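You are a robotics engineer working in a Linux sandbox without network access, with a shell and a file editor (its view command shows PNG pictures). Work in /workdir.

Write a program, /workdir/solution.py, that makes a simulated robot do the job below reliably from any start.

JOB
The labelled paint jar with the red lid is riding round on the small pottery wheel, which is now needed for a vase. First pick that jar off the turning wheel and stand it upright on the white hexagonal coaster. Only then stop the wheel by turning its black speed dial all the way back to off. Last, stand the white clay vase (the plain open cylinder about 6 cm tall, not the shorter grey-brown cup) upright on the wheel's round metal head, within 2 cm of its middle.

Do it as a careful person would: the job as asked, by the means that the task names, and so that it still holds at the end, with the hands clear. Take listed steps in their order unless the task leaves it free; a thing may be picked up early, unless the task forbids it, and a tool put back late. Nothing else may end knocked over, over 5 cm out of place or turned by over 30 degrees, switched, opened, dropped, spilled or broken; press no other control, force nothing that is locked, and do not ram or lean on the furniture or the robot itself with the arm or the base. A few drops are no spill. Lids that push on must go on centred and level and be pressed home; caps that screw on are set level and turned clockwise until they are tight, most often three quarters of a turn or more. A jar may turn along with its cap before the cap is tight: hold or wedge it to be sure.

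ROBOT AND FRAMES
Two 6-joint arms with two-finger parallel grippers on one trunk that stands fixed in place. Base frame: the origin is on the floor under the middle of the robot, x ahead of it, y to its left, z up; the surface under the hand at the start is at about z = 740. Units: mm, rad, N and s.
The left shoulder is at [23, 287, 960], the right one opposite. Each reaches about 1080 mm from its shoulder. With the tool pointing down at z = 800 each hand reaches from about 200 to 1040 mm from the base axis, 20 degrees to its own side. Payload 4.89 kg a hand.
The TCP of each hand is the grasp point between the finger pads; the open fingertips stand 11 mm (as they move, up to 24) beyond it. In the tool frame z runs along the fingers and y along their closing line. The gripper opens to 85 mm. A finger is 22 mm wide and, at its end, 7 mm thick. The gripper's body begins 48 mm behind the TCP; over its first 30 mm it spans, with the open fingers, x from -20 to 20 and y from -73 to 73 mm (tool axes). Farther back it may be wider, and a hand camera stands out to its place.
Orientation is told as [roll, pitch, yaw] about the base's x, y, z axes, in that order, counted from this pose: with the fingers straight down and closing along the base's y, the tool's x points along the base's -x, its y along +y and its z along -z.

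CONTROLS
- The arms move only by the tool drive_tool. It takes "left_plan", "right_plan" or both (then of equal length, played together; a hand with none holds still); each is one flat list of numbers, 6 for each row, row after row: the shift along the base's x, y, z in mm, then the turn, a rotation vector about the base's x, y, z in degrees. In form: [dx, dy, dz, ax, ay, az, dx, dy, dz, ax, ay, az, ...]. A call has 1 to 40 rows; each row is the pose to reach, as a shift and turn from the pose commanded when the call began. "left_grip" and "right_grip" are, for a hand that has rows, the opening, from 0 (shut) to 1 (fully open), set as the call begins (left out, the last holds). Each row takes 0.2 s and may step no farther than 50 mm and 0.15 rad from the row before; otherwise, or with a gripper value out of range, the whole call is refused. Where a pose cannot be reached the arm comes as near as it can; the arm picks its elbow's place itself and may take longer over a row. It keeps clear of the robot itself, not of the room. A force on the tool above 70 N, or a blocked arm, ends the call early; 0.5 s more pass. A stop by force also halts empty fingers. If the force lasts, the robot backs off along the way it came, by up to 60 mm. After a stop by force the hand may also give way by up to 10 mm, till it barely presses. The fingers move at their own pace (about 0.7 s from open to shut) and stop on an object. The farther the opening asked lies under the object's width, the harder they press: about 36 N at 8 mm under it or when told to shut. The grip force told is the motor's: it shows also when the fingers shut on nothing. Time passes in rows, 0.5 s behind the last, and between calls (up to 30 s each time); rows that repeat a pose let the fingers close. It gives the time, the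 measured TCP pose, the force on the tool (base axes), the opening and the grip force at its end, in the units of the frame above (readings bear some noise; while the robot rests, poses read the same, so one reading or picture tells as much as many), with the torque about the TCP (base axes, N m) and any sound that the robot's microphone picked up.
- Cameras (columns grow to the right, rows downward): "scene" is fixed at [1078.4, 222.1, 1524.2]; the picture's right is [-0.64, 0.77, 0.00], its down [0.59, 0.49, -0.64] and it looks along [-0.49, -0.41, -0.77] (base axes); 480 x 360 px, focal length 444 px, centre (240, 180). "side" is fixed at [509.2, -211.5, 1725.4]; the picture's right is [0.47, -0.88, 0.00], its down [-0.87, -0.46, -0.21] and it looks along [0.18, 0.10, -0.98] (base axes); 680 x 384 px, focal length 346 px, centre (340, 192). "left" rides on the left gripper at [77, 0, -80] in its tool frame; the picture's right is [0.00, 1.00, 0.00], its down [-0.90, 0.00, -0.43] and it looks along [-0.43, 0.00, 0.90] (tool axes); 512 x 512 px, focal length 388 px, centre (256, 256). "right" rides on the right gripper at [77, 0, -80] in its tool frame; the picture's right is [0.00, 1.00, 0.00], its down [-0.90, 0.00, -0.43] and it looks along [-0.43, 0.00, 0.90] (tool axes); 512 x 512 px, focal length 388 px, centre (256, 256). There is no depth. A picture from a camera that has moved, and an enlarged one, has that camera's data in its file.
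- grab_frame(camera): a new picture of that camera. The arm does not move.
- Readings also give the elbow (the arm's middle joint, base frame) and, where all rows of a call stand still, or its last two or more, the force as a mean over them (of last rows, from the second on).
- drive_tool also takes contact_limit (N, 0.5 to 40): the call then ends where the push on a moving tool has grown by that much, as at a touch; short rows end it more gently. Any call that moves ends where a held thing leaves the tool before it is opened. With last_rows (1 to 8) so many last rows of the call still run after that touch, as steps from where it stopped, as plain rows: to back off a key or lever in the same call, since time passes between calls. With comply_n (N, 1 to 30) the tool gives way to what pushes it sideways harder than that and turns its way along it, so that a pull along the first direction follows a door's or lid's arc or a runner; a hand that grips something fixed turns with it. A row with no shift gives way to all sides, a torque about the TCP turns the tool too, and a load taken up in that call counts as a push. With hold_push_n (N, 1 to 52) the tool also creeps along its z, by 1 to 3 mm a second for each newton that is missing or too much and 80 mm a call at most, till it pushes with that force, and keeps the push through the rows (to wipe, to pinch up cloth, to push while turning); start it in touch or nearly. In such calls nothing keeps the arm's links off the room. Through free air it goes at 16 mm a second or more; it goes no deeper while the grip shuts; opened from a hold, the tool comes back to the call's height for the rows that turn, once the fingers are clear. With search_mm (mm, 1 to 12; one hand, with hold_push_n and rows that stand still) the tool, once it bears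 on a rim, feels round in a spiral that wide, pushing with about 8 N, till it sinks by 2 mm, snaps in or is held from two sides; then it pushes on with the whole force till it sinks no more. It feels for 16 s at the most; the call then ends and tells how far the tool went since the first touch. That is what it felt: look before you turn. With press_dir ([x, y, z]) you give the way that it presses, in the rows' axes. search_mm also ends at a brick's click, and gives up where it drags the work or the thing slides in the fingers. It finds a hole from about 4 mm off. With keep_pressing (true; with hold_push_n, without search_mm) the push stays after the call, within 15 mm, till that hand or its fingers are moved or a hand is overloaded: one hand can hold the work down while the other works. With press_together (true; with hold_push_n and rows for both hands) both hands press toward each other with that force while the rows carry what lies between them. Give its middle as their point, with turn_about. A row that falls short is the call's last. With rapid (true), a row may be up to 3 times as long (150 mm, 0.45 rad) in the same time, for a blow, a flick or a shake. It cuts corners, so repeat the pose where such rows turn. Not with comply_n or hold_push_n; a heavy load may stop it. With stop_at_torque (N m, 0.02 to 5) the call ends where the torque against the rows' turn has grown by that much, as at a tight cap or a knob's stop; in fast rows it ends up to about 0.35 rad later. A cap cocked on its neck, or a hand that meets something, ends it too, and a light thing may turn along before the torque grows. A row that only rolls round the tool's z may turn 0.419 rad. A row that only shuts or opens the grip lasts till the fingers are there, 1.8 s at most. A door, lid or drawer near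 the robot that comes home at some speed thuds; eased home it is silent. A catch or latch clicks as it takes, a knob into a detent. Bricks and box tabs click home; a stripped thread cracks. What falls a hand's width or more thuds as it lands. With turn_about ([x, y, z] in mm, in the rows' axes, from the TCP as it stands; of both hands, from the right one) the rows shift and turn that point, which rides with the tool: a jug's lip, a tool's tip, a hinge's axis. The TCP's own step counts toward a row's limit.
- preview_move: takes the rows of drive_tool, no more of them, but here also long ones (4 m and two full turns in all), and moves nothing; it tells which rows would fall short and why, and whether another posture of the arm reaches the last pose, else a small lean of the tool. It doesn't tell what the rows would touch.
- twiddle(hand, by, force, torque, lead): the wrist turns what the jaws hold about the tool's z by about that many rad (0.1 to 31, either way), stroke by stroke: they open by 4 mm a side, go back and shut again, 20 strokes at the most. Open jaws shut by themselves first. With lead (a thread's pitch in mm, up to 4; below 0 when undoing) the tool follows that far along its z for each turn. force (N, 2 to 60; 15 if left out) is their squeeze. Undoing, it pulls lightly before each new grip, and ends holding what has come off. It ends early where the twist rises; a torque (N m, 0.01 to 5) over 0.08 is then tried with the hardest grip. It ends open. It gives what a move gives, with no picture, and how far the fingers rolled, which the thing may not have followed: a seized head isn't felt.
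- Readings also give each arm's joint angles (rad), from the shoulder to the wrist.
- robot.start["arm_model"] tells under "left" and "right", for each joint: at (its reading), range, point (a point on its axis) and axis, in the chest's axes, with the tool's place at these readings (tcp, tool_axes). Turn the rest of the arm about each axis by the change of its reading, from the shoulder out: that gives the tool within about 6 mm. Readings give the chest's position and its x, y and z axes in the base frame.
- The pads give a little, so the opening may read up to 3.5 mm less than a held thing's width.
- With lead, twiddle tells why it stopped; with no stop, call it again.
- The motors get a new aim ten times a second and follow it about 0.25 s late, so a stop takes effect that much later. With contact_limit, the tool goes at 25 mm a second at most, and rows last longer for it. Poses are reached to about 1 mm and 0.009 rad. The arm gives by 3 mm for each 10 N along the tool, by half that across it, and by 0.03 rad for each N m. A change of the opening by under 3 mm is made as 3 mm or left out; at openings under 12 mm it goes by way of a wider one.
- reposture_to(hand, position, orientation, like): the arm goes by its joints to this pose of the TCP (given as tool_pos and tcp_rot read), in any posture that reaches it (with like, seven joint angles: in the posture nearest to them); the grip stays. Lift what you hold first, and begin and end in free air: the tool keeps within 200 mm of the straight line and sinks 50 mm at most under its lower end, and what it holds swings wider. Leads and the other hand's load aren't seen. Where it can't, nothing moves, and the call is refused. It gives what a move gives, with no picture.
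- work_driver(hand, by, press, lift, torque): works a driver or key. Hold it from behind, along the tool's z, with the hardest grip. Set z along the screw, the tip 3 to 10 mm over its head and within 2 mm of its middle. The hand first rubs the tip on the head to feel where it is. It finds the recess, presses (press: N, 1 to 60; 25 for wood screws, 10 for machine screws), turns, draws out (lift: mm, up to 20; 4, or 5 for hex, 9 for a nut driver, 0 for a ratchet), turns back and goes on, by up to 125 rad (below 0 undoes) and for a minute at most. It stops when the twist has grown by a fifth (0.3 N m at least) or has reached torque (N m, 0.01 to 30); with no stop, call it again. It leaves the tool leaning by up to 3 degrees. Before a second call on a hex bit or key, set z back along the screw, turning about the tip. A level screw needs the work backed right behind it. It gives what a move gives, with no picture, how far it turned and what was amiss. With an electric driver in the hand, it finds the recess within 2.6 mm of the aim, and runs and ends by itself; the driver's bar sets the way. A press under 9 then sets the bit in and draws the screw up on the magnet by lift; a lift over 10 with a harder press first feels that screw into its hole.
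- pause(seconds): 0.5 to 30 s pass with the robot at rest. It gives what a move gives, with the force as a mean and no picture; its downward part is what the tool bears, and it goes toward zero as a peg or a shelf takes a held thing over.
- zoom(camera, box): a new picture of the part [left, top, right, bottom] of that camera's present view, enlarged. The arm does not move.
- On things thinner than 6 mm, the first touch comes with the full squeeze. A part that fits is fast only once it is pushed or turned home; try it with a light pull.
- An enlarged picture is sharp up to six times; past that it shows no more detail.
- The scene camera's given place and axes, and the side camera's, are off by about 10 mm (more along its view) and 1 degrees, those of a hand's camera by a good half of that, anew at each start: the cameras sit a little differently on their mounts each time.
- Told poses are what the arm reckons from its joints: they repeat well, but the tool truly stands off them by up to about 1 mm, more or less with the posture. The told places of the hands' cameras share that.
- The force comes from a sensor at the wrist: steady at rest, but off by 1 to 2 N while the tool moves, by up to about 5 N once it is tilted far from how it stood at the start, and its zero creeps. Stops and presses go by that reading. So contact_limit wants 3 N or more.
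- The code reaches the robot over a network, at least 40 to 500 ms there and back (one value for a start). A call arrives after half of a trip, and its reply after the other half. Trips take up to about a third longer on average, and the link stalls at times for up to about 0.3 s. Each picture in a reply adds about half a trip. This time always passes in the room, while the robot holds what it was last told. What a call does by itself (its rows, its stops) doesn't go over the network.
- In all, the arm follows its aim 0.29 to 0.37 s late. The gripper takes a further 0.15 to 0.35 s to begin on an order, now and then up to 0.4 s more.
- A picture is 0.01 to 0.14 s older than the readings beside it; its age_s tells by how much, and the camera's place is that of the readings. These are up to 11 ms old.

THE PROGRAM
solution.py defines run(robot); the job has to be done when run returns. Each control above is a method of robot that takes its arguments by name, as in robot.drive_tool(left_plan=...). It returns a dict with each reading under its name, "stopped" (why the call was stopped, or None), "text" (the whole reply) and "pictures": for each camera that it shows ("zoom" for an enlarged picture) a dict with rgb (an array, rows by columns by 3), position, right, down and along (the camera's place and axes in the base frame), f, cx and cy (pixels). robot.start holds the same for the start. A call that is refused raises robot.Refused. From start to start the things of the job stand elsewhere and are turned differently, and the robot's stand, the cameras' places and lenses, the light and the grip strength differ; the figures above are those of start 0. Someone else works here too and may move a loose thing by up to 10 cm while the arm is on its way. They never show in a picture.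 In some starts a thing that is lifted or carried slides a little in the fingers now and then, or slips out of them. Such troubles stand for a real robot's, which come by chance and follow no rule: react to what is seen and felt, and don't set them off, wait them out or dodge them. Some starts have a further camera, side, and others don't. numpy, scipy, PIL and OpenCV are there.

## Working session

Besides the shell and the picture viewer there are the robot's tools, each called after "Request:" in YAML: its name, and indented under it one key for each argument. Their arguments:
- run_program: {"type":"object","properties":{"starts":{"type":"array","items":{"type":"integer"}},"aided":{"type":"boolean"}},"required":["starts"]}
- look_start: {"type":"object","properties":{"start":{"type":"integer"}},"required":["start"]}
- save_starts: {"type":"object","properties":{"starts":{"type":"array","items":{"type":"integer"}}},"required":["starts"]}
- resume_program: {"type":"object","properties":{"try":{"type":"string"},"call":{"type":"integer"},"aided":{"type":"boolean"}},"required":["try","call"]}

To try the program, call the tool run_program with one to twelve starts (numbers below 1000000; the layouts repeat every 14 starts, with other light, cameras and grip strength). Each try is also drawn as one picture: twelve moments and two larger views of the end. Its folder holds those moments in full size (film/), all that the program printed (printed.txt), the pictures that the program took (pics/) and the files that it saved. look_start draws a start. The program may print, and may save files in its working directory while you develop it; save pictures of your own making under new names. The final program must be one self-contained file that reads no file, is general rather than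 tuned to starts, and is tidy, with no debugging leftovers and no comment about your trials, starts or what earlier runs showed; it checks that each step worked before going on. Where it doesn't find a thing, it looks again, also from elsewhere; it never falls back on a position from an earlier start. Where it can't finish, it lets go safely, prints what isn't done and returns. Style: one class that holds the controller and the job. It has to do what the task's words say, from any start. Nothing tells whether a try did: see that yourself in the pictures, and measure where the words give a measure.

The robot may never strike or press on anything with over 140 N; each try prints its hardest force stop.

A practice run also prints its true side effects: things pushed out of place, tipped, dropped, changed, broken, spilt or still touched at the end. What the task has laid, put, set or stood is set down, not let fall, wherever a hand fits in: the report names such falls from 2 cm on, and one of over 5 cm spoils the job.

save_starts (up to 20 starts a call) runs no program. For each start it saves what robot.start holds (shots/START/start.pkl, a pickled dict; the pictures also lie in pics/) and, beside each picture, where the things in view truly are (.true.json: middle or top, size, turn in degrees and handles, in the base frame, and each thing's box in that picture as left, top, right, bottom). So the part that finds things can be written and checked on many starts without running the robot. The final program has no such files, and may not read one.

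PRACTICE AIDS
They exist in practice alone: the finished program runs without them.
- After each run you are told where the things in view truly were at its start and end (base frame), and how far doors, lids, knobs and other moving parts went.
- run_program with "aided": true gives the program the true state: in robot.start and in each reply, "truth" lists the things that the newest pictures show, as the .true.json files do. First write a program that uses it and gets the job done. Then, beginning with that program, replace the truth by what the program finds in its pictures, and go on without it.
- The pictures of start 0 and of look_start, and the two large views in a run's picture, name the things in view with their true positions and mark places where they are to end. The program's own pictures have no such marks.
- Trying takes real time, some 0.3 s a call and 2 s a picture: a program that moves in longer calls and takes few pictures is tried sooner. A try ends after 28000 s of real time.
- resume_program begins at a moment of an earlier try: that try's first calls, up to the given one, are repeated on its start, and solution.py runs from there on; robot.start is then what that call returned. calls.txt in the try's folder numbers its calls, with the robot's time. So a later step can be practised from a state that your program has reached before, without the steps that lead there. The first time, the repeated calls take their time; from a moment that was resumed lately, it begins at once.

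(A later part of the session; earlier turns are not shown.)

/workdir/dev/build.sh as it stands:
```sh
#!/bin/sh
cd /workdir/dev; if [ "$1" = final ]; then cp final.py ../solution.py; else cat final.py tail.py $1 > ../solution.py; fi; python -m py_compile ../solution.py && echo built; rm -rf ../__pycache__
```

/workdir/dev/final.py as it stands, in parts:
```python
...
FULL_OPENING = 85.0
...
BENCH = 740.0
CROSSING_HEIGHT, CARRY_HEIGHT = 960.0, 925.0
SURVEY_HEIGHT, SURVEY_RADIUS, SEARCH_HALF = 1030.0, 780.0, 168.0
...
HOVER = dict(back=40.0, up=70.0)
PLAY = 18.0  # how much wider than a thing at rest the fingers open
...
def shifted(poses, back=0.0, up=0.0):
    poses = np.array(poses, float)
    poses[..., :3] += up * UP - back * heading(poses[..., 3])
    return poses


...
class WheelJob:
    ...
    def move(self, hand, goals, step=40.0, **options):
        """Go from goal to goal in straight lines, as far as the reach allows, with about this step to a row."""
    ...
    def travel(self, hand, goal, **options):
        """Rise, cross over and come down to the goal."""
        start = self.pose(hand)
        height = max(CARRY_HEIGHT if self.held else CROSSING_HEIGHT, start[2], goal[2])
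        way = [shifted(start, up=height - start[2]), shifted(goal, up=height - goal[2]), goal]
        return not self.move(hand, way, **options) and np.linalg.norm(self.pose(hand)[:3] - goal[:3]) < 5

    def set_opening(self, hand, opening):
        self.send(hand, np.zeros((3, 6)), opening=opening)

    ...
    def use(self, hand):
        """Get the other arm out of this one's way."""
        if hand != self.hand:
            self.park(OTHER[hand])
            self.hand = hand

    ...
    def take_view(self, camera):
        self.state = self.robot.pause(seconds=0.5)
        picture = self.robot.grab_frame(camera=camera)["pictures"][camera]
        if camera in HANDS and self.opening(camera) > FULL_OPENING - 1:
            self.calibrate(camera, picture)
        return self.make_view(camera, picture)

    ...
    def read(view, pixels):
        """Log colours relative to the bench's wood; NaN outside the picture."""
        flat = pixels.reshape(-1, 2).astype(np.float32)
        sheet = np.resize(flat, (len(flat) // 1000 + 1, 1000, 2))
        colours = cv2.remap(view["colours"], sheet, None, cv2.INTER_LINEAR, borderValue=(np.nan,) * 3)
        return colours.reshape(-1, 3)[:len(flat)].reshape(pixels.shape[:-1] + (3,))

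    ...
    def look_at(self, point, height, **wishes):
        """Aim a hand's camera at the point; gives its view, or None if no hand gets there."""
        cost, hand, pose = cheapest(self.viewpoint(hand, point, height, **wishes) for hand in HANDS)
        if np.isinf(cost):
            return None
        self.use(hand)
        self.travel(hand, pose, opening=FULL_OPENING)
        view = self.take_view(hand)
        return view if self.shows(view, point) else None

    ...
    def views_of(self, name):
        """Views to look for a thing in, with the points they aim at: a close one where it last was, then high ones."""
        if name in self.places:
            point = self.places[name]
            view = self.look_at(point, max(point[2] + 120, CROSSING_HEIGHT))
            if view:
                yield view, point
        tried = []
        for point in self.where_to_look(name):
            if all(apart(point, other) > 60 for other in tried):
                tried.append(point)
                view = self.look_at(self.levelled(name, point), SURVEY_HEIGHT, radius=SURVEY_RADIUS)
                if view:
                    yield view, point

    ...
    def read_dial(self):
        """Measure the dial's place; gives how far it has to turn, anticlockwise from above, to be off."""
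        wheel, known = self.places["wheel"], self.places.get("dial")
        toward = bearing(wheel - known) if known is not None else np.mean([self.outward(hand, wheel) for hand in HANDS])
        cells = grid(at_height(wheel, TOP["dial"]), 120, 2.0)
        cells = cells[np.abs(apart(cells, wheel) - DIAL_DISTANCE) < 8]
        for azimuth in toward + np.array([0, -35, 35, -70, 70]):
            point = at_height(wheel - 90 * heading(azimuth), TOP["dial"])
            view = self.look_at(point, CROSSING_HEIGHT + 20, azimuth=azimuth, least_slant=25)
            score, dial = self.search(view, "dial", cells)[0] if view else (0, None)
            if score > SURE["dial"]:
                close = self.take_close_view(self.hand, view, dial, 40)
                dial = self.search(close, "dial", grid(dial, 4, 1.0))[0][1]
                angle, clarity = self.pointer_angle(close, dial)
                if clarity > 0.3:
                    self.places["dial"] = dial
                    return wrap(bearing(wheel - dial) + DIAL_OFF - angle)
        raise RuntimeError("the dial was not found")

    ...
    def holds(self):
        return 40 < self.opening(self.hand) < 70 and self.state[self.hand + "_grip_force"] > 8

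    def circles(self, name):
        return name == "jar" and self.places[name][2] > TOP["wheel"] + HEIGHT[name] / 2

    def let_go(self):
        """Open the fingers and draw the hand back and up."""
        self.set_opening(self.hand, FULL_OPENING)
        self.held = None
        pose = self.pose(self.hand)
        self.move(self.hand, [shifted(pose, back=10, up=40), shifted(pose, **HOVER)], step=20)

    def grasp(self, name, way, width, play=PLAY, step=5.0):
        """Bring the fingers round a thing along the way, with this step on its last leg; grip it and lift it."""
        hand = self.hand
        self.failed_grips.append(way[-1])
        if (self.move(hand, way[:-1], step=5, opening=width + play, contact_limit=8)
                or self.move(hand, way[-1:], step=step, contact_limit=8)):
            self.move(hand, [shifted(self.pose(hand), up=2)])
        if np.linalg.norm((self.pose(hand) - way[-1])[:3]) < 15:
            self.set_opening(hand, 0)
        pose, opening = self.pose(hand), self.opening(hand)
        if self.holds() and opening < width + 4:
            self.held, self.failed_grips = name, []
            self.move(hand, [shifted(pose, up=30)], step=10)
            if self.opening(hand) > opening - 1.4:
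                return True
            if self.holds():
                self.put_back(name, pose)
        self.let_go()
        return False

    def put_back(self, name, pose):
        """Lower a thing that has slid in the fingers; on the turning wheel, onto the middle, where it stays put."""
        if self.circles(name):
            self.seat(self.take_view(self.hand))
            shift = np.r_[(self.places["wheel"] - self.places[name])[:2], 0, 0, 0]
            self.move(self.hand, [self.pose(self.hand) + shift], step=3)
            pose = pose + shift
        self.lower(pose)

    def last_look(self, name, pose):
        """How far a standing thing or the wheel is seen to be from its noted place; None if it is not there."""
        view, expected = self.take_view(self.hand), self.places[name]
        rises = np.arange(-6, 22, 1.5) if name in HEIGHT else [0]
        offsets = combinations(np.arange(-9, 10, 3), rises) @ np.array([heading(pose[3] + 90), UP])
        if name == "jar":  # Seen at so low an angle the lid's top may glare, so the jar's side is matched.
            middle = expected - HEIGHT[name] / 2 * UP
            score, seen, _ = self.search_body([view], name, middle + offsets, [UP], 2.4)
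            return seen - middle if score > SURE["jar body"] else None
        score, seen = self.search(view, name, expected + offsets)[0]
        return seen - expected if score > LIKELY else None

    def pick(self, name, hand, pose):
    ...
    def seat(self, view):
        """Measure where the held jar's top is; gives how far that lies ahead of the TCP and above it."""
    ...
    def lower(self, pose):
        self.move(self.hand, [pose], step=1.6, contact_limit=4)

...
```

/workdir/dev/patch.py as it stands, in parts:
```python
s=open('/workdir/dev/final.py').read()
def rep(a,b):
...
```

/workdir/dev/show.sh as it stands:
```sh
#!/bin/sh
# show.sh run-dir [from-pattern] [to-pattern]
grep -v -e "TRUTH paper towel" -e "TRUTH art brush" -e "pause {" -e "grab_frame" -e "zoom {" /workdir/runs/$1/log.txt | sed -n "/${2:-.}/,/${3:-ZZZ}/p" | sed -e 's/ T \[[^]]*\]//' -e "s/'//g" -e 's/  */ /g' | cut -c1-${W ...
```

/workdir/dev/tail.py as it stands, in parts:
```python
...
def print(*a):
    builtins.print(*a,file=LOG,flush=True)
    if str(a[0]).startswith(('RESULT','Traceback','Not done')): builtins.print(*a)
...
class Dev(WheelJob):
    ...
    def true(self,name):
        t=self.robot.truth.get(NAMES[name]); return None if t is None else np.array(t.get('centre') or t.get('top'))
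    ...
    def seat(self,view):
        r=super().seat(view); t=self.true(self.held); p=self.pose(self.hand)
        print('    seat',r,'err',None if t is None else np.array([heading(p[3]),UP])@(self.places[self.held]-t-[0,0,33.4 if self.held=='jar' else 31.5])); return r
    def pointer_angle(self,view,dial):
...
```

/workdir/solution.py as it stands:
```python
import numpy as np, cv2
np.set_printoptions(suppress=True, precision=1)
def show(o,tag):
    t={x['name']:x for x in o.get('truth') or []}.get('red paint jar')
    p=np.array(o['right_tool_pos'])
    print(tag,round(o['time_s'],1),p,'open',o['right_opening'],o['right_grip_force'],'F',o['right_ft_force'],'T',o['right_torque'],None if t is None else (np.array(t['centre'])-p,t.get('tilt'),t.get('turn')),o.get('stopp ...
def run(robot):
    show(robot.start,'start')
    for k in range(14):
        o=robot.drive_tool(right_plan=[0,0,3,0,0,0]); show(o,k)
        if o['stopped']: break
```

```bash
cd /workdir; cat > dev/slides.py <<'E'
import re,glob,numpy as np
num=lambda s:np.array([float(x) for x in re.findall(r'-?\d+\.?\d*',s)])
rows=[]
for f in sorted(glob.glob('/workdir/runs/0*/log.txt')):
    if int(f.split('/')[-2][:3])<14: continue
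    L=[l for l in open(f) if not l.startswith(('    search','    body'))]
    for i,l in enumerate(L):
        if "_grip': 0.0}" in l and '->' in l:
            op=float(l.split(' open ')[1].split()[0])
            if not 43<op<57: continue
            p=num(l.split('->')[1].split('F')[0])
            nxt=[j for j in range(i+1,min(i+6,len(L))) if L[j].startswith('  #')]
            if not nxt or 'rows=5 {}' not in L[nxt[0]]: continue
            j=nxt[0]; q=num(L[j].split('->')[1].split('F')[0]); op2=float(L[j].split(' open ')[1].split()[0])
            if q[2]-p[2]<25: continue
            name='red paint jar' if op>48.5 else 'dry clay vase'
            t=None
            for m in L[j+1:j+4]:
                if m.startswith('  #'): break
                if 'TRUTH '+name+' [' in m: t=num(m.split(name)[1].split('now')[0])
            ctx=''.join(L[max(0,i-25):i])
            if 'stand_up' in ctx or 'free_spot' in ctx.split('pick')[-1]: continue
            lost='left the tool' in L[j]
            onwheel=p[2]>860
            if t is None: h=dz=np.nan
            else:
                a=np.radians(q[3]); h=(t[0]-q[0])*np.cos(a)+(t[1]-q[1])*np.sin(a)
                base={('red paint jar',True):872,('dry clay vase',True):873}.get((name,onwheel), 777 if p[2]>778.5 and name[0]=='r' else 770.5)
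                dz=(q[2]-p[2])-(t[2]-base)
            rows.append((f.split('/')[-2],L[j].split()[0],name[:3],onwheel,round(p[4]),op,op2,round(h,1),round(dz,1),lost))
import collections
print(collections.Counter((r[2],r[3]) for r in rows))
for r in rows:
    if r[9] or not abs(r[8])<4.5 or r[5]-r[6]>1: print(*r)
hs=np.array([r[7] for r in rows if r[2]=='red' and r[3] and not r[9] and abs(r[8])<4.5]); print(np.histogram(hs,np.arange(-18,25,3)))
E
python dev/slides.py; grep -h "seat \[" runs/0[234]*/log.txt | sed 's/.*seat \[ *//; s/\].*//' | awk '{b=int($2/2)*2; c[b]++} END {for (k in c) print k, c[k]}' | sort -n
```

```text
Counter({('red', np.True_): 173, ('red', np.False_): 148, ('dry', np.False_): 76})
018_start29 #33 red True 40 53.6 50.4 -2.3 22.9 False
018_start41 #33 red True 43 52.4 51.7 -23.5 18.8 False
019_start33 #31 red True 40 53.6 50.4 nan nan False
022_start38 #47 red False 40 53.6 53.6 0.0 -39.5 False
023_start45 #237 dry False 35 46.0 46.5 1.7 18.2 False
025_start44 #46 red False 40 52.8 52.8 1.5 -39.5 False
025_start44 #77 red False 40 52.4 50.8 9.1 30.5 False
025_start55 #91 red False 47 52.1 50.8 19.1 29.9 False
025_start55 #304 dry False 43 45.8 45.8 8.7 28.7 False
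028_start60 #32 red True 40 52.8 50.4 20.1 29.7 False
028_start62 #31 red True 40 52.8 31.2 -27.3 41.0 True
028_start62 #114 dry False 0 45.1 44.8 0.6 15.7 False
031_start63 #32 red True 40 52.4 50.4 nan nan False
032_start56 #87 red False 40 53.2 53.2 2.6 6.8 False
032_start56 #123 red False 40 52.8 52.8 3.2 6.7 False
032_start56 #238 red False 40 52.4 52.4 5.1 6.6 False
032_start56 #274 red False 40 52.8 52.8 6.6 6.4 False
032_start62 #124 red False 40 54.1 50.4 nan nan False
032_start62 #137 red False 40 53.6 53.6 -0.7 -5.9 False
032_start62 #154 red False 40 53.6 53.6 1.5 6.9 False
032_start62 #205 red False 40 53.6 53.6 1.0 -6.0 False
032_start62 #222 red False 40 52.5 50.9 nan nan False
032_start62 #272 red False 40 52.5 52.5 6.6 6.8 False
032_start62 #328 red False 40 52.0 52.0 1.8 7.4 False
032_start62 #378 red False 40 52.8 50.9 1.2 24.6 False
032_start64 #128 red False 40 52.5 52.5 5.3 6.9 False
032_start64 #205 red False 40 52.1 52.1 3.2 7.2 False
032_start64 #298 red False 40 52.1 52.1 3.1 7.5 False
033_start64 #72 red False 40 52.8 52.8 5.3 7.2 False
033_start64 #112 red False 40 52.5 52.5 5.7 6.8 False
033_start64 #189 red False 40 52.5 52.5 5.0 6.9 False
033_start64 #229 red False 40 52.5 52.5 5.8 7.0 False
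033_start67 #69 red False 40 52.4 52.4 1.9 7.2 False
033_start67 #106 red False 40 51.9 51.9 1.1 6.7 False
033_start67 #143 red False 40 51.9 50.8 4.8 33.5 False
033_start67 #180 red False 40 51.9 51.9 1.1 6.4 False
033_start67 #203 red False 40 51.9 50.4 3.8 27.6 False
033_start67 #216 red False 40 52.8 50.8 0.9 21.7 False
033_start67 #229 red False 40 51.9 51.9 -1.2 -6.8 False
034_start75 #31 red True 40 53.2 50.8 nan nan False
034_start75 #141 red False 40 52.1 50.5 4.6 23.5 False
034_start75 #154 red False 40 52.1 50.5 12.2 30.7 False
044_start72 #538 red False 40 52.8 50.6 nan nan False
044_start76 #161 red True 40 54.0 31.2 31.2 32.3 True
044_start76 #201 red False 40 53.2 50.4 nan nan False
044_start76 #214 red False 40 51.9 50.0 3.8 23.4 False
044_start76 #766 red True 40 53.6 51.2 nan nan False
044_start76 #1043 red False 40 51.9 50.8 5.4 23.0 False
045_start72 #312 red True 40 53.1 42.2 -19.7 31.0 True
045_start76 #302 red True 40 53.2 0.0 45.3 121.2 True
046_start88 #33 red True 40 52.5 42.2 nan nan True
(array([ 0,  4, 25, 21, 23, 13,  6, 13,  6, 13, 21, 16,  0,  0]), array([-18, -15, -12,  -9,  -6,  -3,   0,   3,   6,   9,  12,  15,  18,
        21,  24]))
-2 1
0 11
2 8
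4 8
6 4
8 1
20 3
22 17
24 4
26 40
28 61
30 2
32 1
34 1
36 1
```

```bash
cd /workdir/dev; cat patch.py; cp final.py final_v9.py; python - <<'E'
s=open('final.py').read()
def rep(a,b):
    global s
    assert s.count(a)==1,(s.count(a),a)
    s=s.replace(a,b)
rep('CROSSING_HEIGHT, CARRY_HEIGHT = 960.0, 925.0','CROSSING_HEIGHT, CARRY_HEIGHT, CLOSE_HEIGHT = 1010.0, 925.0, 960.0')
rep('max(point[2] + 120, CROSSING_HEIGHT)','max(point[2] + 120, CLOSE_HEIGHT)')
rep('CROSSING_HEIGHT + 20','CLOSE_HEIGHT + 20')
rep('''        """Rise, cross over and come down to the goal."""
        start = self.pose(hand)
        height = max(CARRY_HEIGHT if self.held else CROSSING_HEIGHT, start[2], goal[2])
        way = [shifted(start, up=height - start[2]), shifted(goal, up=height - goal[2]), goal]
        return not self.move(hand, way, **options) and np.linalg.norm(self.pose(hand)[:3] - goal[:3]) < 5
''','''        """Rise, cross over and come down to the goal, low down ready to stop at a touch; gives whether it got there."""
        start, over = self.pose(hand), max(CARRY_HEIGHT if self.held else CROSSING_HEIGHT, goal[2])
        height = max(start[2], over)
        way = [shifted(pose, up=z - pose[2]) for pose, z in ((start, height), (goal, height), (goal, over))]
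        if not self.move(hand, way, **options) and over > goal[2]:
            self.move(hand, [goal], step=5, contact_limit=10)
        return np.linalg.norm(self.pose(hand)[:3] - goal[:3]) < 5
''')
rep('''    def grasp(self, name, way, width, play=PLAY, step=5.0):
        """Bring the fingers round a thing along the way, with this step on its last leg; grip it and lift it."""
        hand = self.hand
        self.failed_grips.append(way[-1])
''','''    def approach(self, hand, pose, **offset):
        """Bring the open hand near a grip, which counts as failed until it holds; gives whether the hand got there."""
        self.use(hand)
        self.failed_grips.append(pose)
        return self.travel(hand, shifted(pose, **offset), opening=FULL_OPENING)

    def grasp(self, name, way, width, play=PLAY, step=5.0):
        """Bring the fingers round a thing along the way, with this step on its last leg; grip it and lift it."""
        hand = self.hand
''')
rep('''            self.set_opening(hand, 0)
        pose, opening = self.pose(hand), self.opening(hand)
        if self.holds() and opening < width + 4:
            self.held, self.failed_grips = name, []
            self.move(hand, [shifted(pose, up=30)], step=10)
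            if self.opening(hand) > opening - 1.4:
                return True
            if self.holds():
                self.put_back(name, pose)
        self.let_go()
        return False

    def put_back(self, name, pose):
        """Lower a thing that has slid in the fingers; on the turning wheel, onto the middle, where it stays put."""
        if self.circles(name):
            self.seat(self.take_view(self.hand))
            shift = np.r_[(self.places["wheel"] - self.places[name])[:2], 0, 0, 0]
            self.move(self.hand, [self.pose(self.hand) + shift], step=3)
            pose = pose + shift
        self.lower(pose)
''','''            self.set_opening(hand, 0)
        if self.circles(name):
            self.centre_grip()
        pose, opening = self.pose(hand), self.opening(hand)
        if self.holds() and opening < width + 4:
            self.held, self.failed_grips = name, []
            self.move(hand, [shifted(pose, up=30)], step=10)
            if self.opening(hand) > opening - 1.4:
                return True
            if self.holds():  # It has slid in the fingers and is put back for a new grip.
                if self.circles(name):
                    self.centre_jar()
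                self.lower(shifted(self.pose(hand), up=-30))
        self.let_go()
        return False

    def centre_jar(self):
        """Move the held jar to the turning wheel's middle, where it stays put; gives how far ahead of the TCP it is."""
        ahead, _ = self.seat(self.take_view(self.hand))
        shift = np.r_[(self.places["wheel"] - self.places["jar"])[:2], 0, 0, 0]
        self.move(self.hand, [self.pose(self.hand) + shift], step=3, contact_limit=8)
        return ahead

    def centre_grip(self):
        """The circling jar is caught anywhere along the pads; near their edges the grip is poor and is taken anew."""
        for _ in range(3):
            ahead = self.centre_jar() if self.holds() else 0
            if abs(ahead) < 5:
                return
            self.set_opening(self.hand, FULL_OPENING)
            self.move(self.hand, [shifted(self.pose(self.hand), back=-ahead)], step=3, contact_limit=8)
            self.set_opening(self.hand, 0)
''')
rep('''        self.use(hand)
        if not self.travel(hand, shifted(pose, **HOVER), opening=FULL_OPENING):
            return False
''','''        if not self.approach(hand, pose, **HOVER):
            return False
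''')
rep('''        self.use(hand)
        if self.travel(hand, shifted(start, up=70)) and self.grasp(''','''        if self.approach(hand, start, up=70) and self.grasp(''')
open('final.py','w').write(s)
t=open('tail.py').read()
t=t.replace("t=self.true(self.held); p=self.pose(self.hand)","t=self.true('jar'); p=self.pose(self.hand)").replace("(self.places[self.held]-t-[0,0,33.4 if self.held=='jar' else 31.5])","(self.places['jar']-t-[0,0,33.4])")
open('tail.py','w').write(t)
E
awk 'length>120{print FILENAME": "FNR": "length}' final.py; grep -n "put_back" *.py | grep -v final_v; cd ..; sh dev/build.sh
```

```text
s=open('/workdir/dev/final.py').read()
def rep(a,b):
    global s
    assert s.count(a)==1,(s.count(a),a)
    s=s.replace(a,b)
def between(a,b,new):
    global s
    assert s.count(a)==1,(s.count(a),a)
    i=s.index(a); j=s.index(b,i+1); s=s[:i]+new+s[j:]
def done(): open('/workdir/dev/final.py','w').write(s)
exp30.py:21:                else: self.put_back('jar',shifted(pose,back=3))
p10.py:10:                self.put_back(name, pose)
p10.py:14:    def put_back(self, name, pose):
p11.py:9:between('''    def grasp(self, name, way''','''    def put_back(''','''    def grasp(self, name, way, width, play=PLAY, step=5.0):
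p11.py:25:                self.put_back(name, pose)
built
```

Request:
run_program:
  starts: [88,62,83]
  aided: true

```text
start 88: the program ran to its end; ended at 308 s after 110 calls; force stops 0; side effects: none; picture: runs/048_start88/film.png
truly, at the start (base frame, mm): red paint jar middle [989.0, -94.0, 872.0], turned -33.0 degrees; hexagonal clay coaster middle [761.0, 221.0, 743.0], turned -162.0 degrees; wheel speed dial middle [902.0, -11.0, 794.0], turned to 60.0 degrees (shut 0.0, open 120.0); dry clay vase middle [703.0, 82.0, 771.0], turned -149.0 degrees; top of the wheel head top [976.0, -85.0, 842.0], turned -23.0 degrees; lump of soft clay middle [498.0, -379.0, 766.0]; round clay coaster middle [583.0, -266.0, 743.0], turned -135.0 degrees; canvas board middle [513.0, -400.0, 746.0], turned -135.0 degrees; clay roller middle [555.0, -442.0, 765.0], turned -135.0 degrees; unpainted clay star middle [723.0, -264.0, 752.0], turned -135.0 degrees; ware board middle [742.0, -170.0, 744.0], turned -135.0 degrees; damp clay bowl middle [772.0, -206.0, 762.0], turned -135.0 degrees; water bowl middle [714.0, -453.0, 768.0], turned -135.0 degrees; damp clay tile middle [762.0, -90.0, 752.0], turned -135.0 degrees
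truly, at the end (base frame, mm): red paint jar middle [757.0, 219.0, 777.0], turned 57.0 degrees; hexagonal clay coaster middle [761.0, 221.0, 743.0], turned -162.0 degrees; wheel speed dial middle [902.0, -11.0, 794.0], turned to 0.0 degrees (shut 0.0, open 120.0); dry clay vase middle [975.0, -86.0, 873.0], turned -163.0 degrees; top of the wheel head top [976.0, -85.0, 842.0], turned -81.0 degrees; lump of soft clay middle [498.0, -379.0, 766.0]; clay roller middle [555.0, -442.0, 765.0], turned -135.0 degrees; canvas board middle [513.0, -400.0, 746.0], turned -135.0 degrees; pink sponge middle [484.0, -647.0, 756.0]; care card middle [569.0, -583.0, 740.0], its own corners [[499.0, -560.0, 740.0], [582.0, -656.0, 740.0], [640.0, -606.0, 740.0], [556.0, -511.0, 740.0]], 100% lying open; emery cloth middle [383.0, -665.0, 743.0], its own corners [[366.0, -612.0, 755.0], [284.0, -631.0, 744.0], [456.0, -757.0, 745.0], [465.0, -700.0, 740.0]], 100% lying open; sanding sponge middle [258.0, -651.0, 753.0]; wooden modelling spatula middle [635.0, -518.0, 742.0], turned -45.0 degrees; rubber stamp middle [566.0, -714.0, 777.0], turned -125.0 degrees; art brush middle [775.0, -624.0, 866.0], turned -117.0 degrees; round clay coaster middle [583.0, -266.0, 743.0], turned -135.0 degrees
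truly, parts that move: wheel speed dial turns from 0 (shut) to 120 (open) degrees: 60 at the start, -0 to 60 on the way, 0 at the end; wheel head turns from 0 (shut) to 180 (open) degrees: 5842.7 at the start, 5842.7 to 79253.9 on the way, 79253.9 at the end; kitchen scale tare button slides from 0 (shut) to 2 (open) mm: -0 at the start, -0 to -0 on the way, -0 at the end; water sprayer trigger turns from 0 (shut) to 20 (open) degrees: -0 at the start, -0 to -0 on the way, -0 at the end

start 62: the program ran to its end; ended at 245 s after 97 calls; force stops 0; side effects: none; picture: runs/048_start62/film.png
truly, at the start (base frame, mm): red paint jar middle [685.0, 636.0, 872.0], turned 159.0 degrees; hexagonal clay coaster middle [377.0, 395.0, 743.0], turned -98.0 degrees; wheel speed dial middle [595.0, 630.0, 794.0], turned to 60.0 degrees (shut 0.0, open 120.0); dry clay vase middle [499.0, 606.0, 771.0], turned -168.0 degrees; top of the wheel head top [700.0, 630.0, 842.0], turned 169.0 degrees; lump of soft clay middle [570.0, 85.0, 766.0]; clay roller middle [655.0, 80.0, 765.0], turned -90.0 degrees; canvas board middle [595.0, 80.0, 746.0], turned -90.0 degrees; round clay coaster middle [550.0, 225.0, 743.0], turned -90.0 degrees; wooden modelling spatula middle [765.0, 83.0, 742.0], turned 0.0 degrees; care card middle [765.0, -10.0, 740.0], its own corners [[699.0, -43.0, 740.0], [826.0, -52.0, 740.0], [831.0, 23.0, 740.0], [704.0, 32.0, 740.0]], 100% lying open; water bowl middle [775.0, 185.0, 768.0], turned -90.0 degrees; pink sponge middle [750.0, -115.0, 756.0]; red paint jar lid middle [685.0, 636.0, 899.0], turned 159.0 degrees; damp clay tile middle [553.0, 475.0, 752.0], turned -90.0 degrees; unpainted clay star middle [648.0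, 324.0, 752.0], turned -90.0 degrees
truly, at the end (base frame, mm): red paint jar middle [377.0, 394.0, 777.0], turned 172.0 degrees; hexagonal clay coaster middle [377.0, 395.0, 743.0], turned -98.0 degrees; wheel speed dial middle [595.0, 630.0, 794.0], turned to 0.0 degrees (shut 0.0, open 120.0); dry clay vase middle [701.0, 630.0, 873.0], turned -163.0 degrees; top of the wheel head top [700.0, 630.0, 842.0], turned 115.0 degrees; red paint jar lid middle [376.0, 394.0, 804.0], turned 172.0 degrees; damp clay tile middle [553.0, 475.0, 752.0], turned -90.0 degrees; damp clay cup middle [640.0, 485.0, 774.0], turned -90.0 degrees; clay stopper middle [611.0, -477.0, 748.0], turned -90.0 degrees; ware board middle [595.0, 405.0, 744.0], turned -90.0 degrees; clay pinch bowl middle [617.0, -438.0, 751.0], turned -90.0 degrees; wheel head middle [700.0, 630.0, 838.0], turned to 63925.1 degrees (shut 0.0, open 180.0); damp clay bowl middle [642.0, 400.0, 762.0], turned -90.0 degrees; clay ball middle [623.0, -564.0, 749.0], turned -90.0 degrees; clay ball middle [631.0, -559.0, 749.0], turned -90.0 degrees; clay chiminea middle [665.0, -365.0, 792.0], turned -106.0 degrees
truly, parts that move: wheel speed dial turns from 0 (shut) to 120 (open) degrees: 60 at the start, -0 to 60 on the way, 0 at the end; wheel head turns from 0 (shut) to 180 (open) degrees: 5547.5 at the start, 5547.5 to 63925.1 on the way, 63925.1 at the end; kitchen scale tare button slides from 0 (shut) to 2 (open) mm: -0 at the start, -0 to -0 on the way, -0 at the end; water sprayer trigger turns from 0 (shut) to 20 (open) degrees: -0 at the start, -0 to -0 on the way, -0 at the end; heat dial turns from 0 (shut) to 120 (open) degrees: 0 at the start, 0 to 0 on the way, 0 at the end

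start 83: the program ran to its end; ended at 356 s after 122 calls; force stops 0; side effects: none; picture: runs/048_start83/film.png
truly, at the start (base frame, mm): red paint jar middle [1062.0, -83.0, 872.0], turned 6.0 degrees; hexagonal clay coaster middle [796.0, 164.0, 743.0], turned -31.0 degrees; wheel speed dial middle [972.0, -10.0, 794.0], turned to 60.0 degrees (shut 0.0, open 120.0); dry clay vase middle [970.0, 272.0, 771.0], turned 11.0 degrees; top of the wheel head top [1047.0, -85.0, 842.0], turned 16.0 degrees; lump of soft clay middle [569.0, -378.0, 766.0]; round clay coaster middle [654.0, -265.0, 743.0], turned -135.0 degrees; canvas board middle [583.0, -399.0, 746.0], turned -135.0 degrees; clay roller middle [626.0, -442.0, 765.0], turned -135.0 degrees; unpainted clay star middle [794.0, -264.0, 752.0], turned -135.0 degrees; water bowl middle [785.0, -452.0, 768.0], turned -135.0 degrees; damp clay bowl middle [843.0, -206.0, 762.0], turned -135.0 degrees; ware board middle [813.0, -170.0, 744.0], turned -135.0 degrees; wooden modelling spatula middle [706.0, -517.0, 742.0], turned -45.0 degrees; damp clay tile middle [833.0, -90.0, 752.0], turned -135.0 degrees; water jug middle [926.0, -368.0, 812.0], turned 115.0 degrees
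truly, at the end (base frame, mm): red paint jar middle [793.0, 163.0, 777.0], turned -115.0 degrees; hexagonal clay coaster middle [796.0, 164.0, 743.0], turned -31.0 degrees; wheel speed dial middle [972.0, -10.0, 794.0], turned to 0.0 degrees (shut 0.0, open 120.0); dry clay vase middle [1046.0, -84.0, 873.0], turned -10.0 degrees; top of the wheel head top [1047.0, -85.0, 842.0], turned 171.0 degrees; lump of soft clay middle [569.0, -378.0, 766.0]; clay roller middle [626.0, -442.0, 765.0], turned -135.0 degrees; canvas board middle [583.0, -399.0, 746.0], turned -135.0 degrees; sanding sponge middle [329.0, -651.0, 753.0]; emery cloth middle [453.0, -665.0, 743.0], its own corners [[437.0, -611.0, 755.0], [355.0, -631.0, 744.0], [527.0, -757.0, 745.0], [536.0, -700.0, 740.0]], 100% lying open; pink sponge middle [555.0, -647.0, 756.0]; care card middle [640.0, -583.0, 740.0], its own corners [[570.0, -560.0, 740.0], [653.0, -656.0, 740.0], [710.0, -606.0, 740.0], [627.0, -510.0, 740.0]], 100% lying open; clay chiminea middle [318.0, -764.0, 792.0], turned -151.0 degrees
truly, parts that move: wheel speed dial turns from 0 (shut) to 120 (open) degrees: 60 at the start, -0 to 60.8 on the way, 0 at the end; kitchen scale tare button slides from 0 (shut) to 2 (open) mm: -0 at the start, -0 to -0 on the way, -0 at the end; wheel head turns from 0 (shut) to 180 (open) degrees: 9421.1 at the start, 9421.1 to 69066 on the way, 69066 at the end; water sprayer trigger turns from 0 (shut) to 20 (open) degrees: -0 at the start, -0 to -0 on the way, -0 at the end; power knob turns from 0 (shut) to 70 (open) degrees: 0 at the start, 0 to 0 on the way, 0 at the end; heat dial turns from 0 (shut) to 120 (open) degrees: 0 at the start, 0 to 0 on the way, 0 at the end
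```

```bash
cd /workdir; for s in 88 62 83; do echo "=== $s"; W=150 sh dev/show.sh 048_start$s "^pick jar" "^stop_wheel" | grep -v "search\|body\|rows=3[0-9] {contact_limit: 8}" | sed 's/ F \[[^]]*\]//' | head -60; done
```

```text
=== 88
pick jar right [973.8 -86.3 876.4 12.1 40. ]
park left
 #23 t=52.1 l rows=24 {left_grip: 1.0} -> [ 419.5 480.3 1090. 0. 0.3] open 85.1 0.0 
 #24 t=57.4 r rows=22 {right_grip: 1.0} -> [ 934.8 -94.4 1010.6 12.1 40.1] open 85.1 0.1 
 #25 t=61.4 r rows=15 {contact_limit: 10} -> [934.3 -94.8 946. 12.2 40. ] open 85.1 0.0 
 #28 t=67.9 r rows=19 {contact_limit: 8, right_grip: 1.0} -> [914.2 -95.6 876.6 12.1 40. ] open 85.1 0.1 
 TRUTH orbit 12.0
 TRUTH orbit 12.2
 #34 t=113.8 r rows=3 {right_grip: 0.0} -> [970. -83.3 876.4 12.2 40. ] open 52.5 39.2 
 TRUTH orbit 7.2
 TRUTH orbit 7.2
 TRUTH orbit 7.2
 seat [13. 28.] err [ 0.7 -1. ]
 #37 t=117.8 r rows=6 {contact_limit: 8} -> [961.1 -88.3 876.2 12.2 40. ] open 52.5 39.7 
 TRUTH orbit 3.2
 #38 t=119.9 r rows=3 {right_grip: 1.0} -> [961.1 -88.3 876.2 12.2 40. ] open 85.1 0.0 
 TRUTH orbit 3.6
 #39 t=122.2 r rows=7 {contact_limit: 8} -> [974.1 -85.6 877. 12.2 40. ] open 85.1 0.1 
 TRUTH orbit 4.1
 #40 t=124.4 r rows=3 {right_grip: 0.0} -> [974.2 -85.5 877. 12.2 40.1] open 52.9 39.3 
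 TRUTH orbit 3.2
 TRUTH orbit 3.2
 TRUTH orbit 3.2
 seat [ 7.5 27.5] err [ 2.5 -0.9]
 #43 t=128.1 r rows=5 {contact_limit: 8} -> [966.1 -88.3 876.9 12.2 40.1] open 52.9 39.7 
 TRUTH orbit 5.4
 #44 t=130.2 r rows=3 {right_grip: 1.0} -> [966.1 -88.3 876.9 12.2 40.1] open 85.1 0.0 
 TRUTH orbit 5.4
 #45 t=132.2 r rows=5 {contact_limit: 8} -> [973.2 -86.3 876.7 12.2 40.1] open 85.1 0.1 
 TRUTH orbit 5.4
 #46 t=134.3 r rows=3 {right_grip: 0.0} -> [973.1 -86.4 876.7 12.3 40. ] open 53.3 39.5 
 TRUTH orbit 3.2
 TRUTH orbit 3.2
 TRUTH orbit 3.2
 seat [ 0. 28.2] err [ 0. -0.4]
 #49 t=137.7 r rows=3 {contact_limit: 8} -> [973.8 -87. 876.5 12.3 40. ] open 53.3 39.0 
 TRUTH orbit 2.8
 #50 t=139.6 r rows=5 {} -> [974.2 -87. 906.5 12.2 40. ] open 53.3 39.0 
 TRUTH red paint jar [974. -87. 902.] tilt 0 now None
 = pick True
set_down jar [759.1 220.2 781.4 39.4 40. ]
 #51 t=143.4 r rows=14 {} -> [759. 220.3 925.2 39.6 40. ] open 53.3 39.7 
 TRUTH red paint jar [759. 220. 921.] tilt 1 now None
 #52 t=148.6 r rows=21 {contact_limit: 10} -> [759.5 220.3 831.5 39.1 40. ] open 53.3 39.3 
 TRUTH red paint jar [759. 220. 827.] tilt 0 now None
aim_jar [759.1 220.2 781.4 39.4 40. ]
 seat [ 0. 28.] err [ 0.6 -0.9]
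 = aim_jar [759.1 220.2 782.4 39.4 40. ]
 #55 t=153.6 r rows=11 {contact_limit: 6} -> [759.1 220.6 794.2 39.6 40. ] open 52.5 35.5 
 TRUTH red paint jar [757. 219. 790.] tilt 1 now None
 #56 t=156.8 r rows=38 {contact_limit: 4} -> [759.1 220.4 781.2 39.6 40. ] open 52.5 35.6 stopped in row 12 (right hand): the force on
 TRUTH red paint jar [757. 219. 777.] tilt 0 now None
let_go
 #57 t=159.0 r rows=3 {right_grip: 1.0} -> [759.1 220.3 781.3 39.6 40. ] open 85.1 0.1 
 #58 t=161.8 r rows=9 {} -> [728.1 195.3 851.4 39.6 40. ] open 85.1 0.1 
park right
 #59 t=168.3 r rows=28 {right_grip: 1.0} -> [ 419.8 -480.5 1090.3 0.1 -0. ] open 85.1 0.1 
 #60 t=172.8 l rows=18 {left_grip: 1.0} -> [ 776.4 218.7 1009.9 -5.5 -6. ] open 85.1 0.0 
 #61 t=176.2 l rows=12 {contact_limit: 10} -> [777.2 218.9 959.9 -5. -6. ] open 85.1 0.1 
 #64 t=182.5 l rows=16 {left_grip: 1.0} -> [ 755.7 209.9 1030.2 74.4 -5.9] open 85.1 0.1 
=== 62
pick jar left [700.4 629.7 876.4 29.6 40. ]
 #23 t=45.9 l rows=11 {left_grip: 1.0} -> [ 665.4 609.7 1010.1 29.6 40.1] open 85.1 0.1 
 #24 t=49.6 l rows=15 {contact_limit: 10} -> [665.6 609.6 946.1 29.6 40.1] open 85.1 0.0 
 #27 t=55.5 l rows=19 {contact_limit: 8, left_grip: 1.0} -> [646.3 603.4 876.3 29.6 39.7] open 85.1 0.0 
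 TRUTH orbit 14.3
 TRUTH orbit 12.4
 TRUTH orbit 11.4
 #33 t=100.1 l rows=3 {left_grip: 0.0} -> [696.2 632. 877.1 29.7 40.1] open 54.1 33.7 
 TRUTH orbit 12.0
 TRUTH orbit 12.0
 TRUTH orbit 12.0
 seat [14. 27.9] err [ 0.3 -0.4]
 #36 t=103.5 l rows=7 {contact_limit: 8} -> [687.9 622.6 876.9 29.7 40.1] open 54.1 33.8 
 TRUTH orbit 1.4
 #37 t=105.5 l rows=3 {left_grip: 1.0} -> [687.9 622.6 876.9 29.7 40.1] open 85.1 0.1 
 TRUTH orbit 1.0
 #38 t=107.7 l rows=7 {contact_limit: 8} -> [700.9 629.5 876.8 29.7 40.1] open 85.1 0.1 
 TRUTH orbit 1.0
 #39 t=110.4 l rows=3 {left_grip: 0.0} -> [700.9 629.6 876.8 29.7 40.2] open 53.1 33.1 
 TRUTH orbit 1.4
 TRUTH orbit 1.4
 TRUTH orbit 1.4
 seat [-1.5 28. ] err [-1.3 -0.6]
 #42 t=113.1 l rows=3 {contact_limit: 8} -> [700.7 630.6 876.5 29.7 40.2] open 53.1 33.6 
 TRUTH orbit 1.0
 #43 t=114.9 l rows=5 {} -> [701.1 631. 907. 29.7 40.2] open 53.1 33.5 
 TRUTH red paint jar [701. 631. 902.] tilt 0 now None
 = pick True
set_down jar [378.1 394.5 781.4 65.2 40. ]
 #44 t=118.7 l rows=15 {} -> [377.8 394.2 924.7 65.4 40. ] open 52.0 29.2 
 TRUTH red paint jar [377. 391. 920.] tilt 0 now None
 #45 t=123.7 l rows=21 {contact_limit: 10} -> [378.2 394.8 831.7 65.4 40. ] open 52.0 29.6 
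 TRUTH red paint jar [377. 391. 827.] tilt 0 now None
aim_jar [378.1 394.5 781.4 65.2 40. ]
 seat [-3.5 27.8] err [ 0.5 -0.9]
 = aim_jar [377.8 397.6 782.6 65.4 40. ]
 #48 t=128.1 l rows=11 {contact_limit: 6} -> [378.5 397.1 794.4 65.2 40.1] open 52.0 29.4 
 TRUTH red paint jar [377. 394. 789.] tilt 1 now None
 #49 t=131.0 l rows=38 {contact_limit: 4} -> [378. 397.4 782.1 65.3 39.9] open 52.0 29.3 stopped in row 11 (left hand): the force on 
 TRUTH red paint jar [377. 394. 777.] tilt 0 now None
let_go
 #50 t=133.0 l rows=3 {left_grip: 1.0} -> [378. 397.4 782.1 65.3 39.9] open 85.1 0.0 
 #51 t=135.6 l rows=9 {} -> [361.1 360.8 852. 65.2 39.8] open 85.1 0.1 
 #52 t=139.7 l rows=16 {left_grip: 1.0} -> [ 394.7 403.5 1010.1 20.8 -5.9] open 85.1 0.1 
 #53 t=143.1 l rows=13 {contact_limit: 10} -> [394.6 403.5 960.1 20.8 -5.9] open 85.1 0.0 
stop_wheel
=== 83
pick jar right [1046.8 -83.7 876.4 16.4 45. ]
park left
 #23 t=47.7 l rows=24 {left_grip: 1.0} -> [ 420. 480.4 1089.3 -0.2 -0.2] open 85.1 0.1 
 #24 t=53.3 r rows=24 {right_grip: 1.0} -> [1008.1 -95.2 1010.1 16.6 44.8] open 85.1 0.0 
 TRUTH orbit 16.6
 #25 t=57.1 r rows=15 {contact_limit: 10} -> [1008.8 -94.9 946.4 16.3 45.1] open 85.1 0.0 
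 #28 t=63.1 r rows=20 {contact_limit: 8, right_grip: 1.0} -> [986.6 -98.3 876.3 16.3 45.1] open 85.1 0.1 
 #29 t=72.0 r rows=40 {contact_limit: 8} -> [997.1 -93.9 876.2 16.3 45.1] open 85.1 0.1 
 #30 t=80.7 r rows=40 {contact_limit: 8} -> [1008.2 -90.7 875.7 16.3 45.1] open 85.1 0.2 
 #31 t=89.5 r rows=40 {contact_limit: 8} -> [1020.6 -87.3 876. 16.6 45. ] open 85.1 0.1 
 TRUTH orbit 10.8
 TRUTH orbit 11.4
 #34 t=109.2 r rows=3 {right_grip: 0.0} -> [1042. -80.9 875.8 16.6 45.1] open 53.7 29.7 
 TRUTH orbit 10.6
 TRUTH orbit 10.6
 TRUTH orbit 10.6
 seat [15.5 28.2] err [ 2.2 -1.4]
 #37 t=112.7 r rows=7 {contact_limit: 8} -> [1032.3 -88.2 876. 16.5 45. ] open 53.7 29.3 
 TRUTH orbit 1.0
 #38 t=114.6 r rows=3 {right_grip: 1.0} -> [1032.3 -88.2 876. 16.5 45. ] open 84.7 0.0 
 TRUTH orbit 1.0
 #39 t=117.0 r rows=8 {contact_limit: 8} -> [1047.3 -83.7 876. 16.5 45. ] open 84.7 0.1 
 TRUTH orbit 2.2
 #40 t=119.0 r rows=3 {right_grip: 0.0} -> [1047.3 -83.6 876. 16.6 45. ] open 53.7 29.3 
 TRUTH orbit 1.4
 TRUTH orbit 1.4
 TRUTH orbit 1.4
 seat [ 2.3 28.3] err [ 1.8 -1.1]
 #43 t=121.7 r rows=3 {contact_limit: 8} -> [1044.4 -84. 876.2 16.5 45. ] open 53.7 29.2 
 TRUTH orbit 2.0
 #44 t=123.5 r rows=5 {} -> [1044.4 -83.8 905.6 16.6 44.9] open 53.7 29.1 
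 TRUTH red paint jar [1045. -85. 902.] tilt 0 now None
 = pick True
set_down jar [795.9 165.4 781.4 30.3 45. ]
 #45 t=126.8 r rows=13 {} -> [796. 165.1 925.7 30.1 45.1] open 53.7 29.9 
 TRUTH red paint jar [797. 165. 921.] tilt 0 now None
 #46 t=131.8 r rows=21 {contact_limit: 10} -> [796.1 165.2 831.5 30.2 45. ] open 53.7 28.9 
 TRUTH red paint jar [797. 165. 827.] tilt 0 now None
aim_jar [795.9 165.4 781.4 30.3 45. ]
 seat [ 2. 28.2] err [ 1.3 -0.6]
 = aim_jar [792.6 163.3 782.2 30.3 45. ]
 #49 t=136.3 r rows=11 {contact_limit: 6} -> [792.7 162.9 793.7 30.7 45. ] open 53.7 29.0 
 TRUTH red paint jar [794. 163. 789.] tilt 0 now None
 #50 t=139.5 r rows=38 {contact_limit: 4} -> [792.3 163.1 781. 30.7 45.1] open 53.7 29.4 stopped in row 13 (right hand): the force o
 TRUTH red paint jar [793. 163. 777.] tilt 0 now None
let_go
 #51 t=141.4 r rows=3 {right_grip: 1.0} -> [792.3 163.1 781. 30.7 45.1] open 85.1 0.0 
 #52 t=144.0 r rows=9 {} -> [758.1 142.7 850.7 30.7 45.1] open 85.1 0.0 
park right
 #53 t=150.2 r rows=27 {right_grip: 1.0} -> [ 419.4 -480.2 1090.6 0. 0. ] open 85.1 0.0 
 #54 t=154.6 l rows=18 {left_grip: 1.0} -> [ 809.7 160.2 1010.3 -9.4 -5.9] open 85.1 0.2 
 #55 t=158.3 l rows=13 {contact_limit: 10} -> [809.7 160.2 959.5 -9.4 -6.2] open 85.1 0.0 
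stop_wheel
```

```bash
cd /workdir; sh dev/build.sh exp35.py
```

```text
built
```

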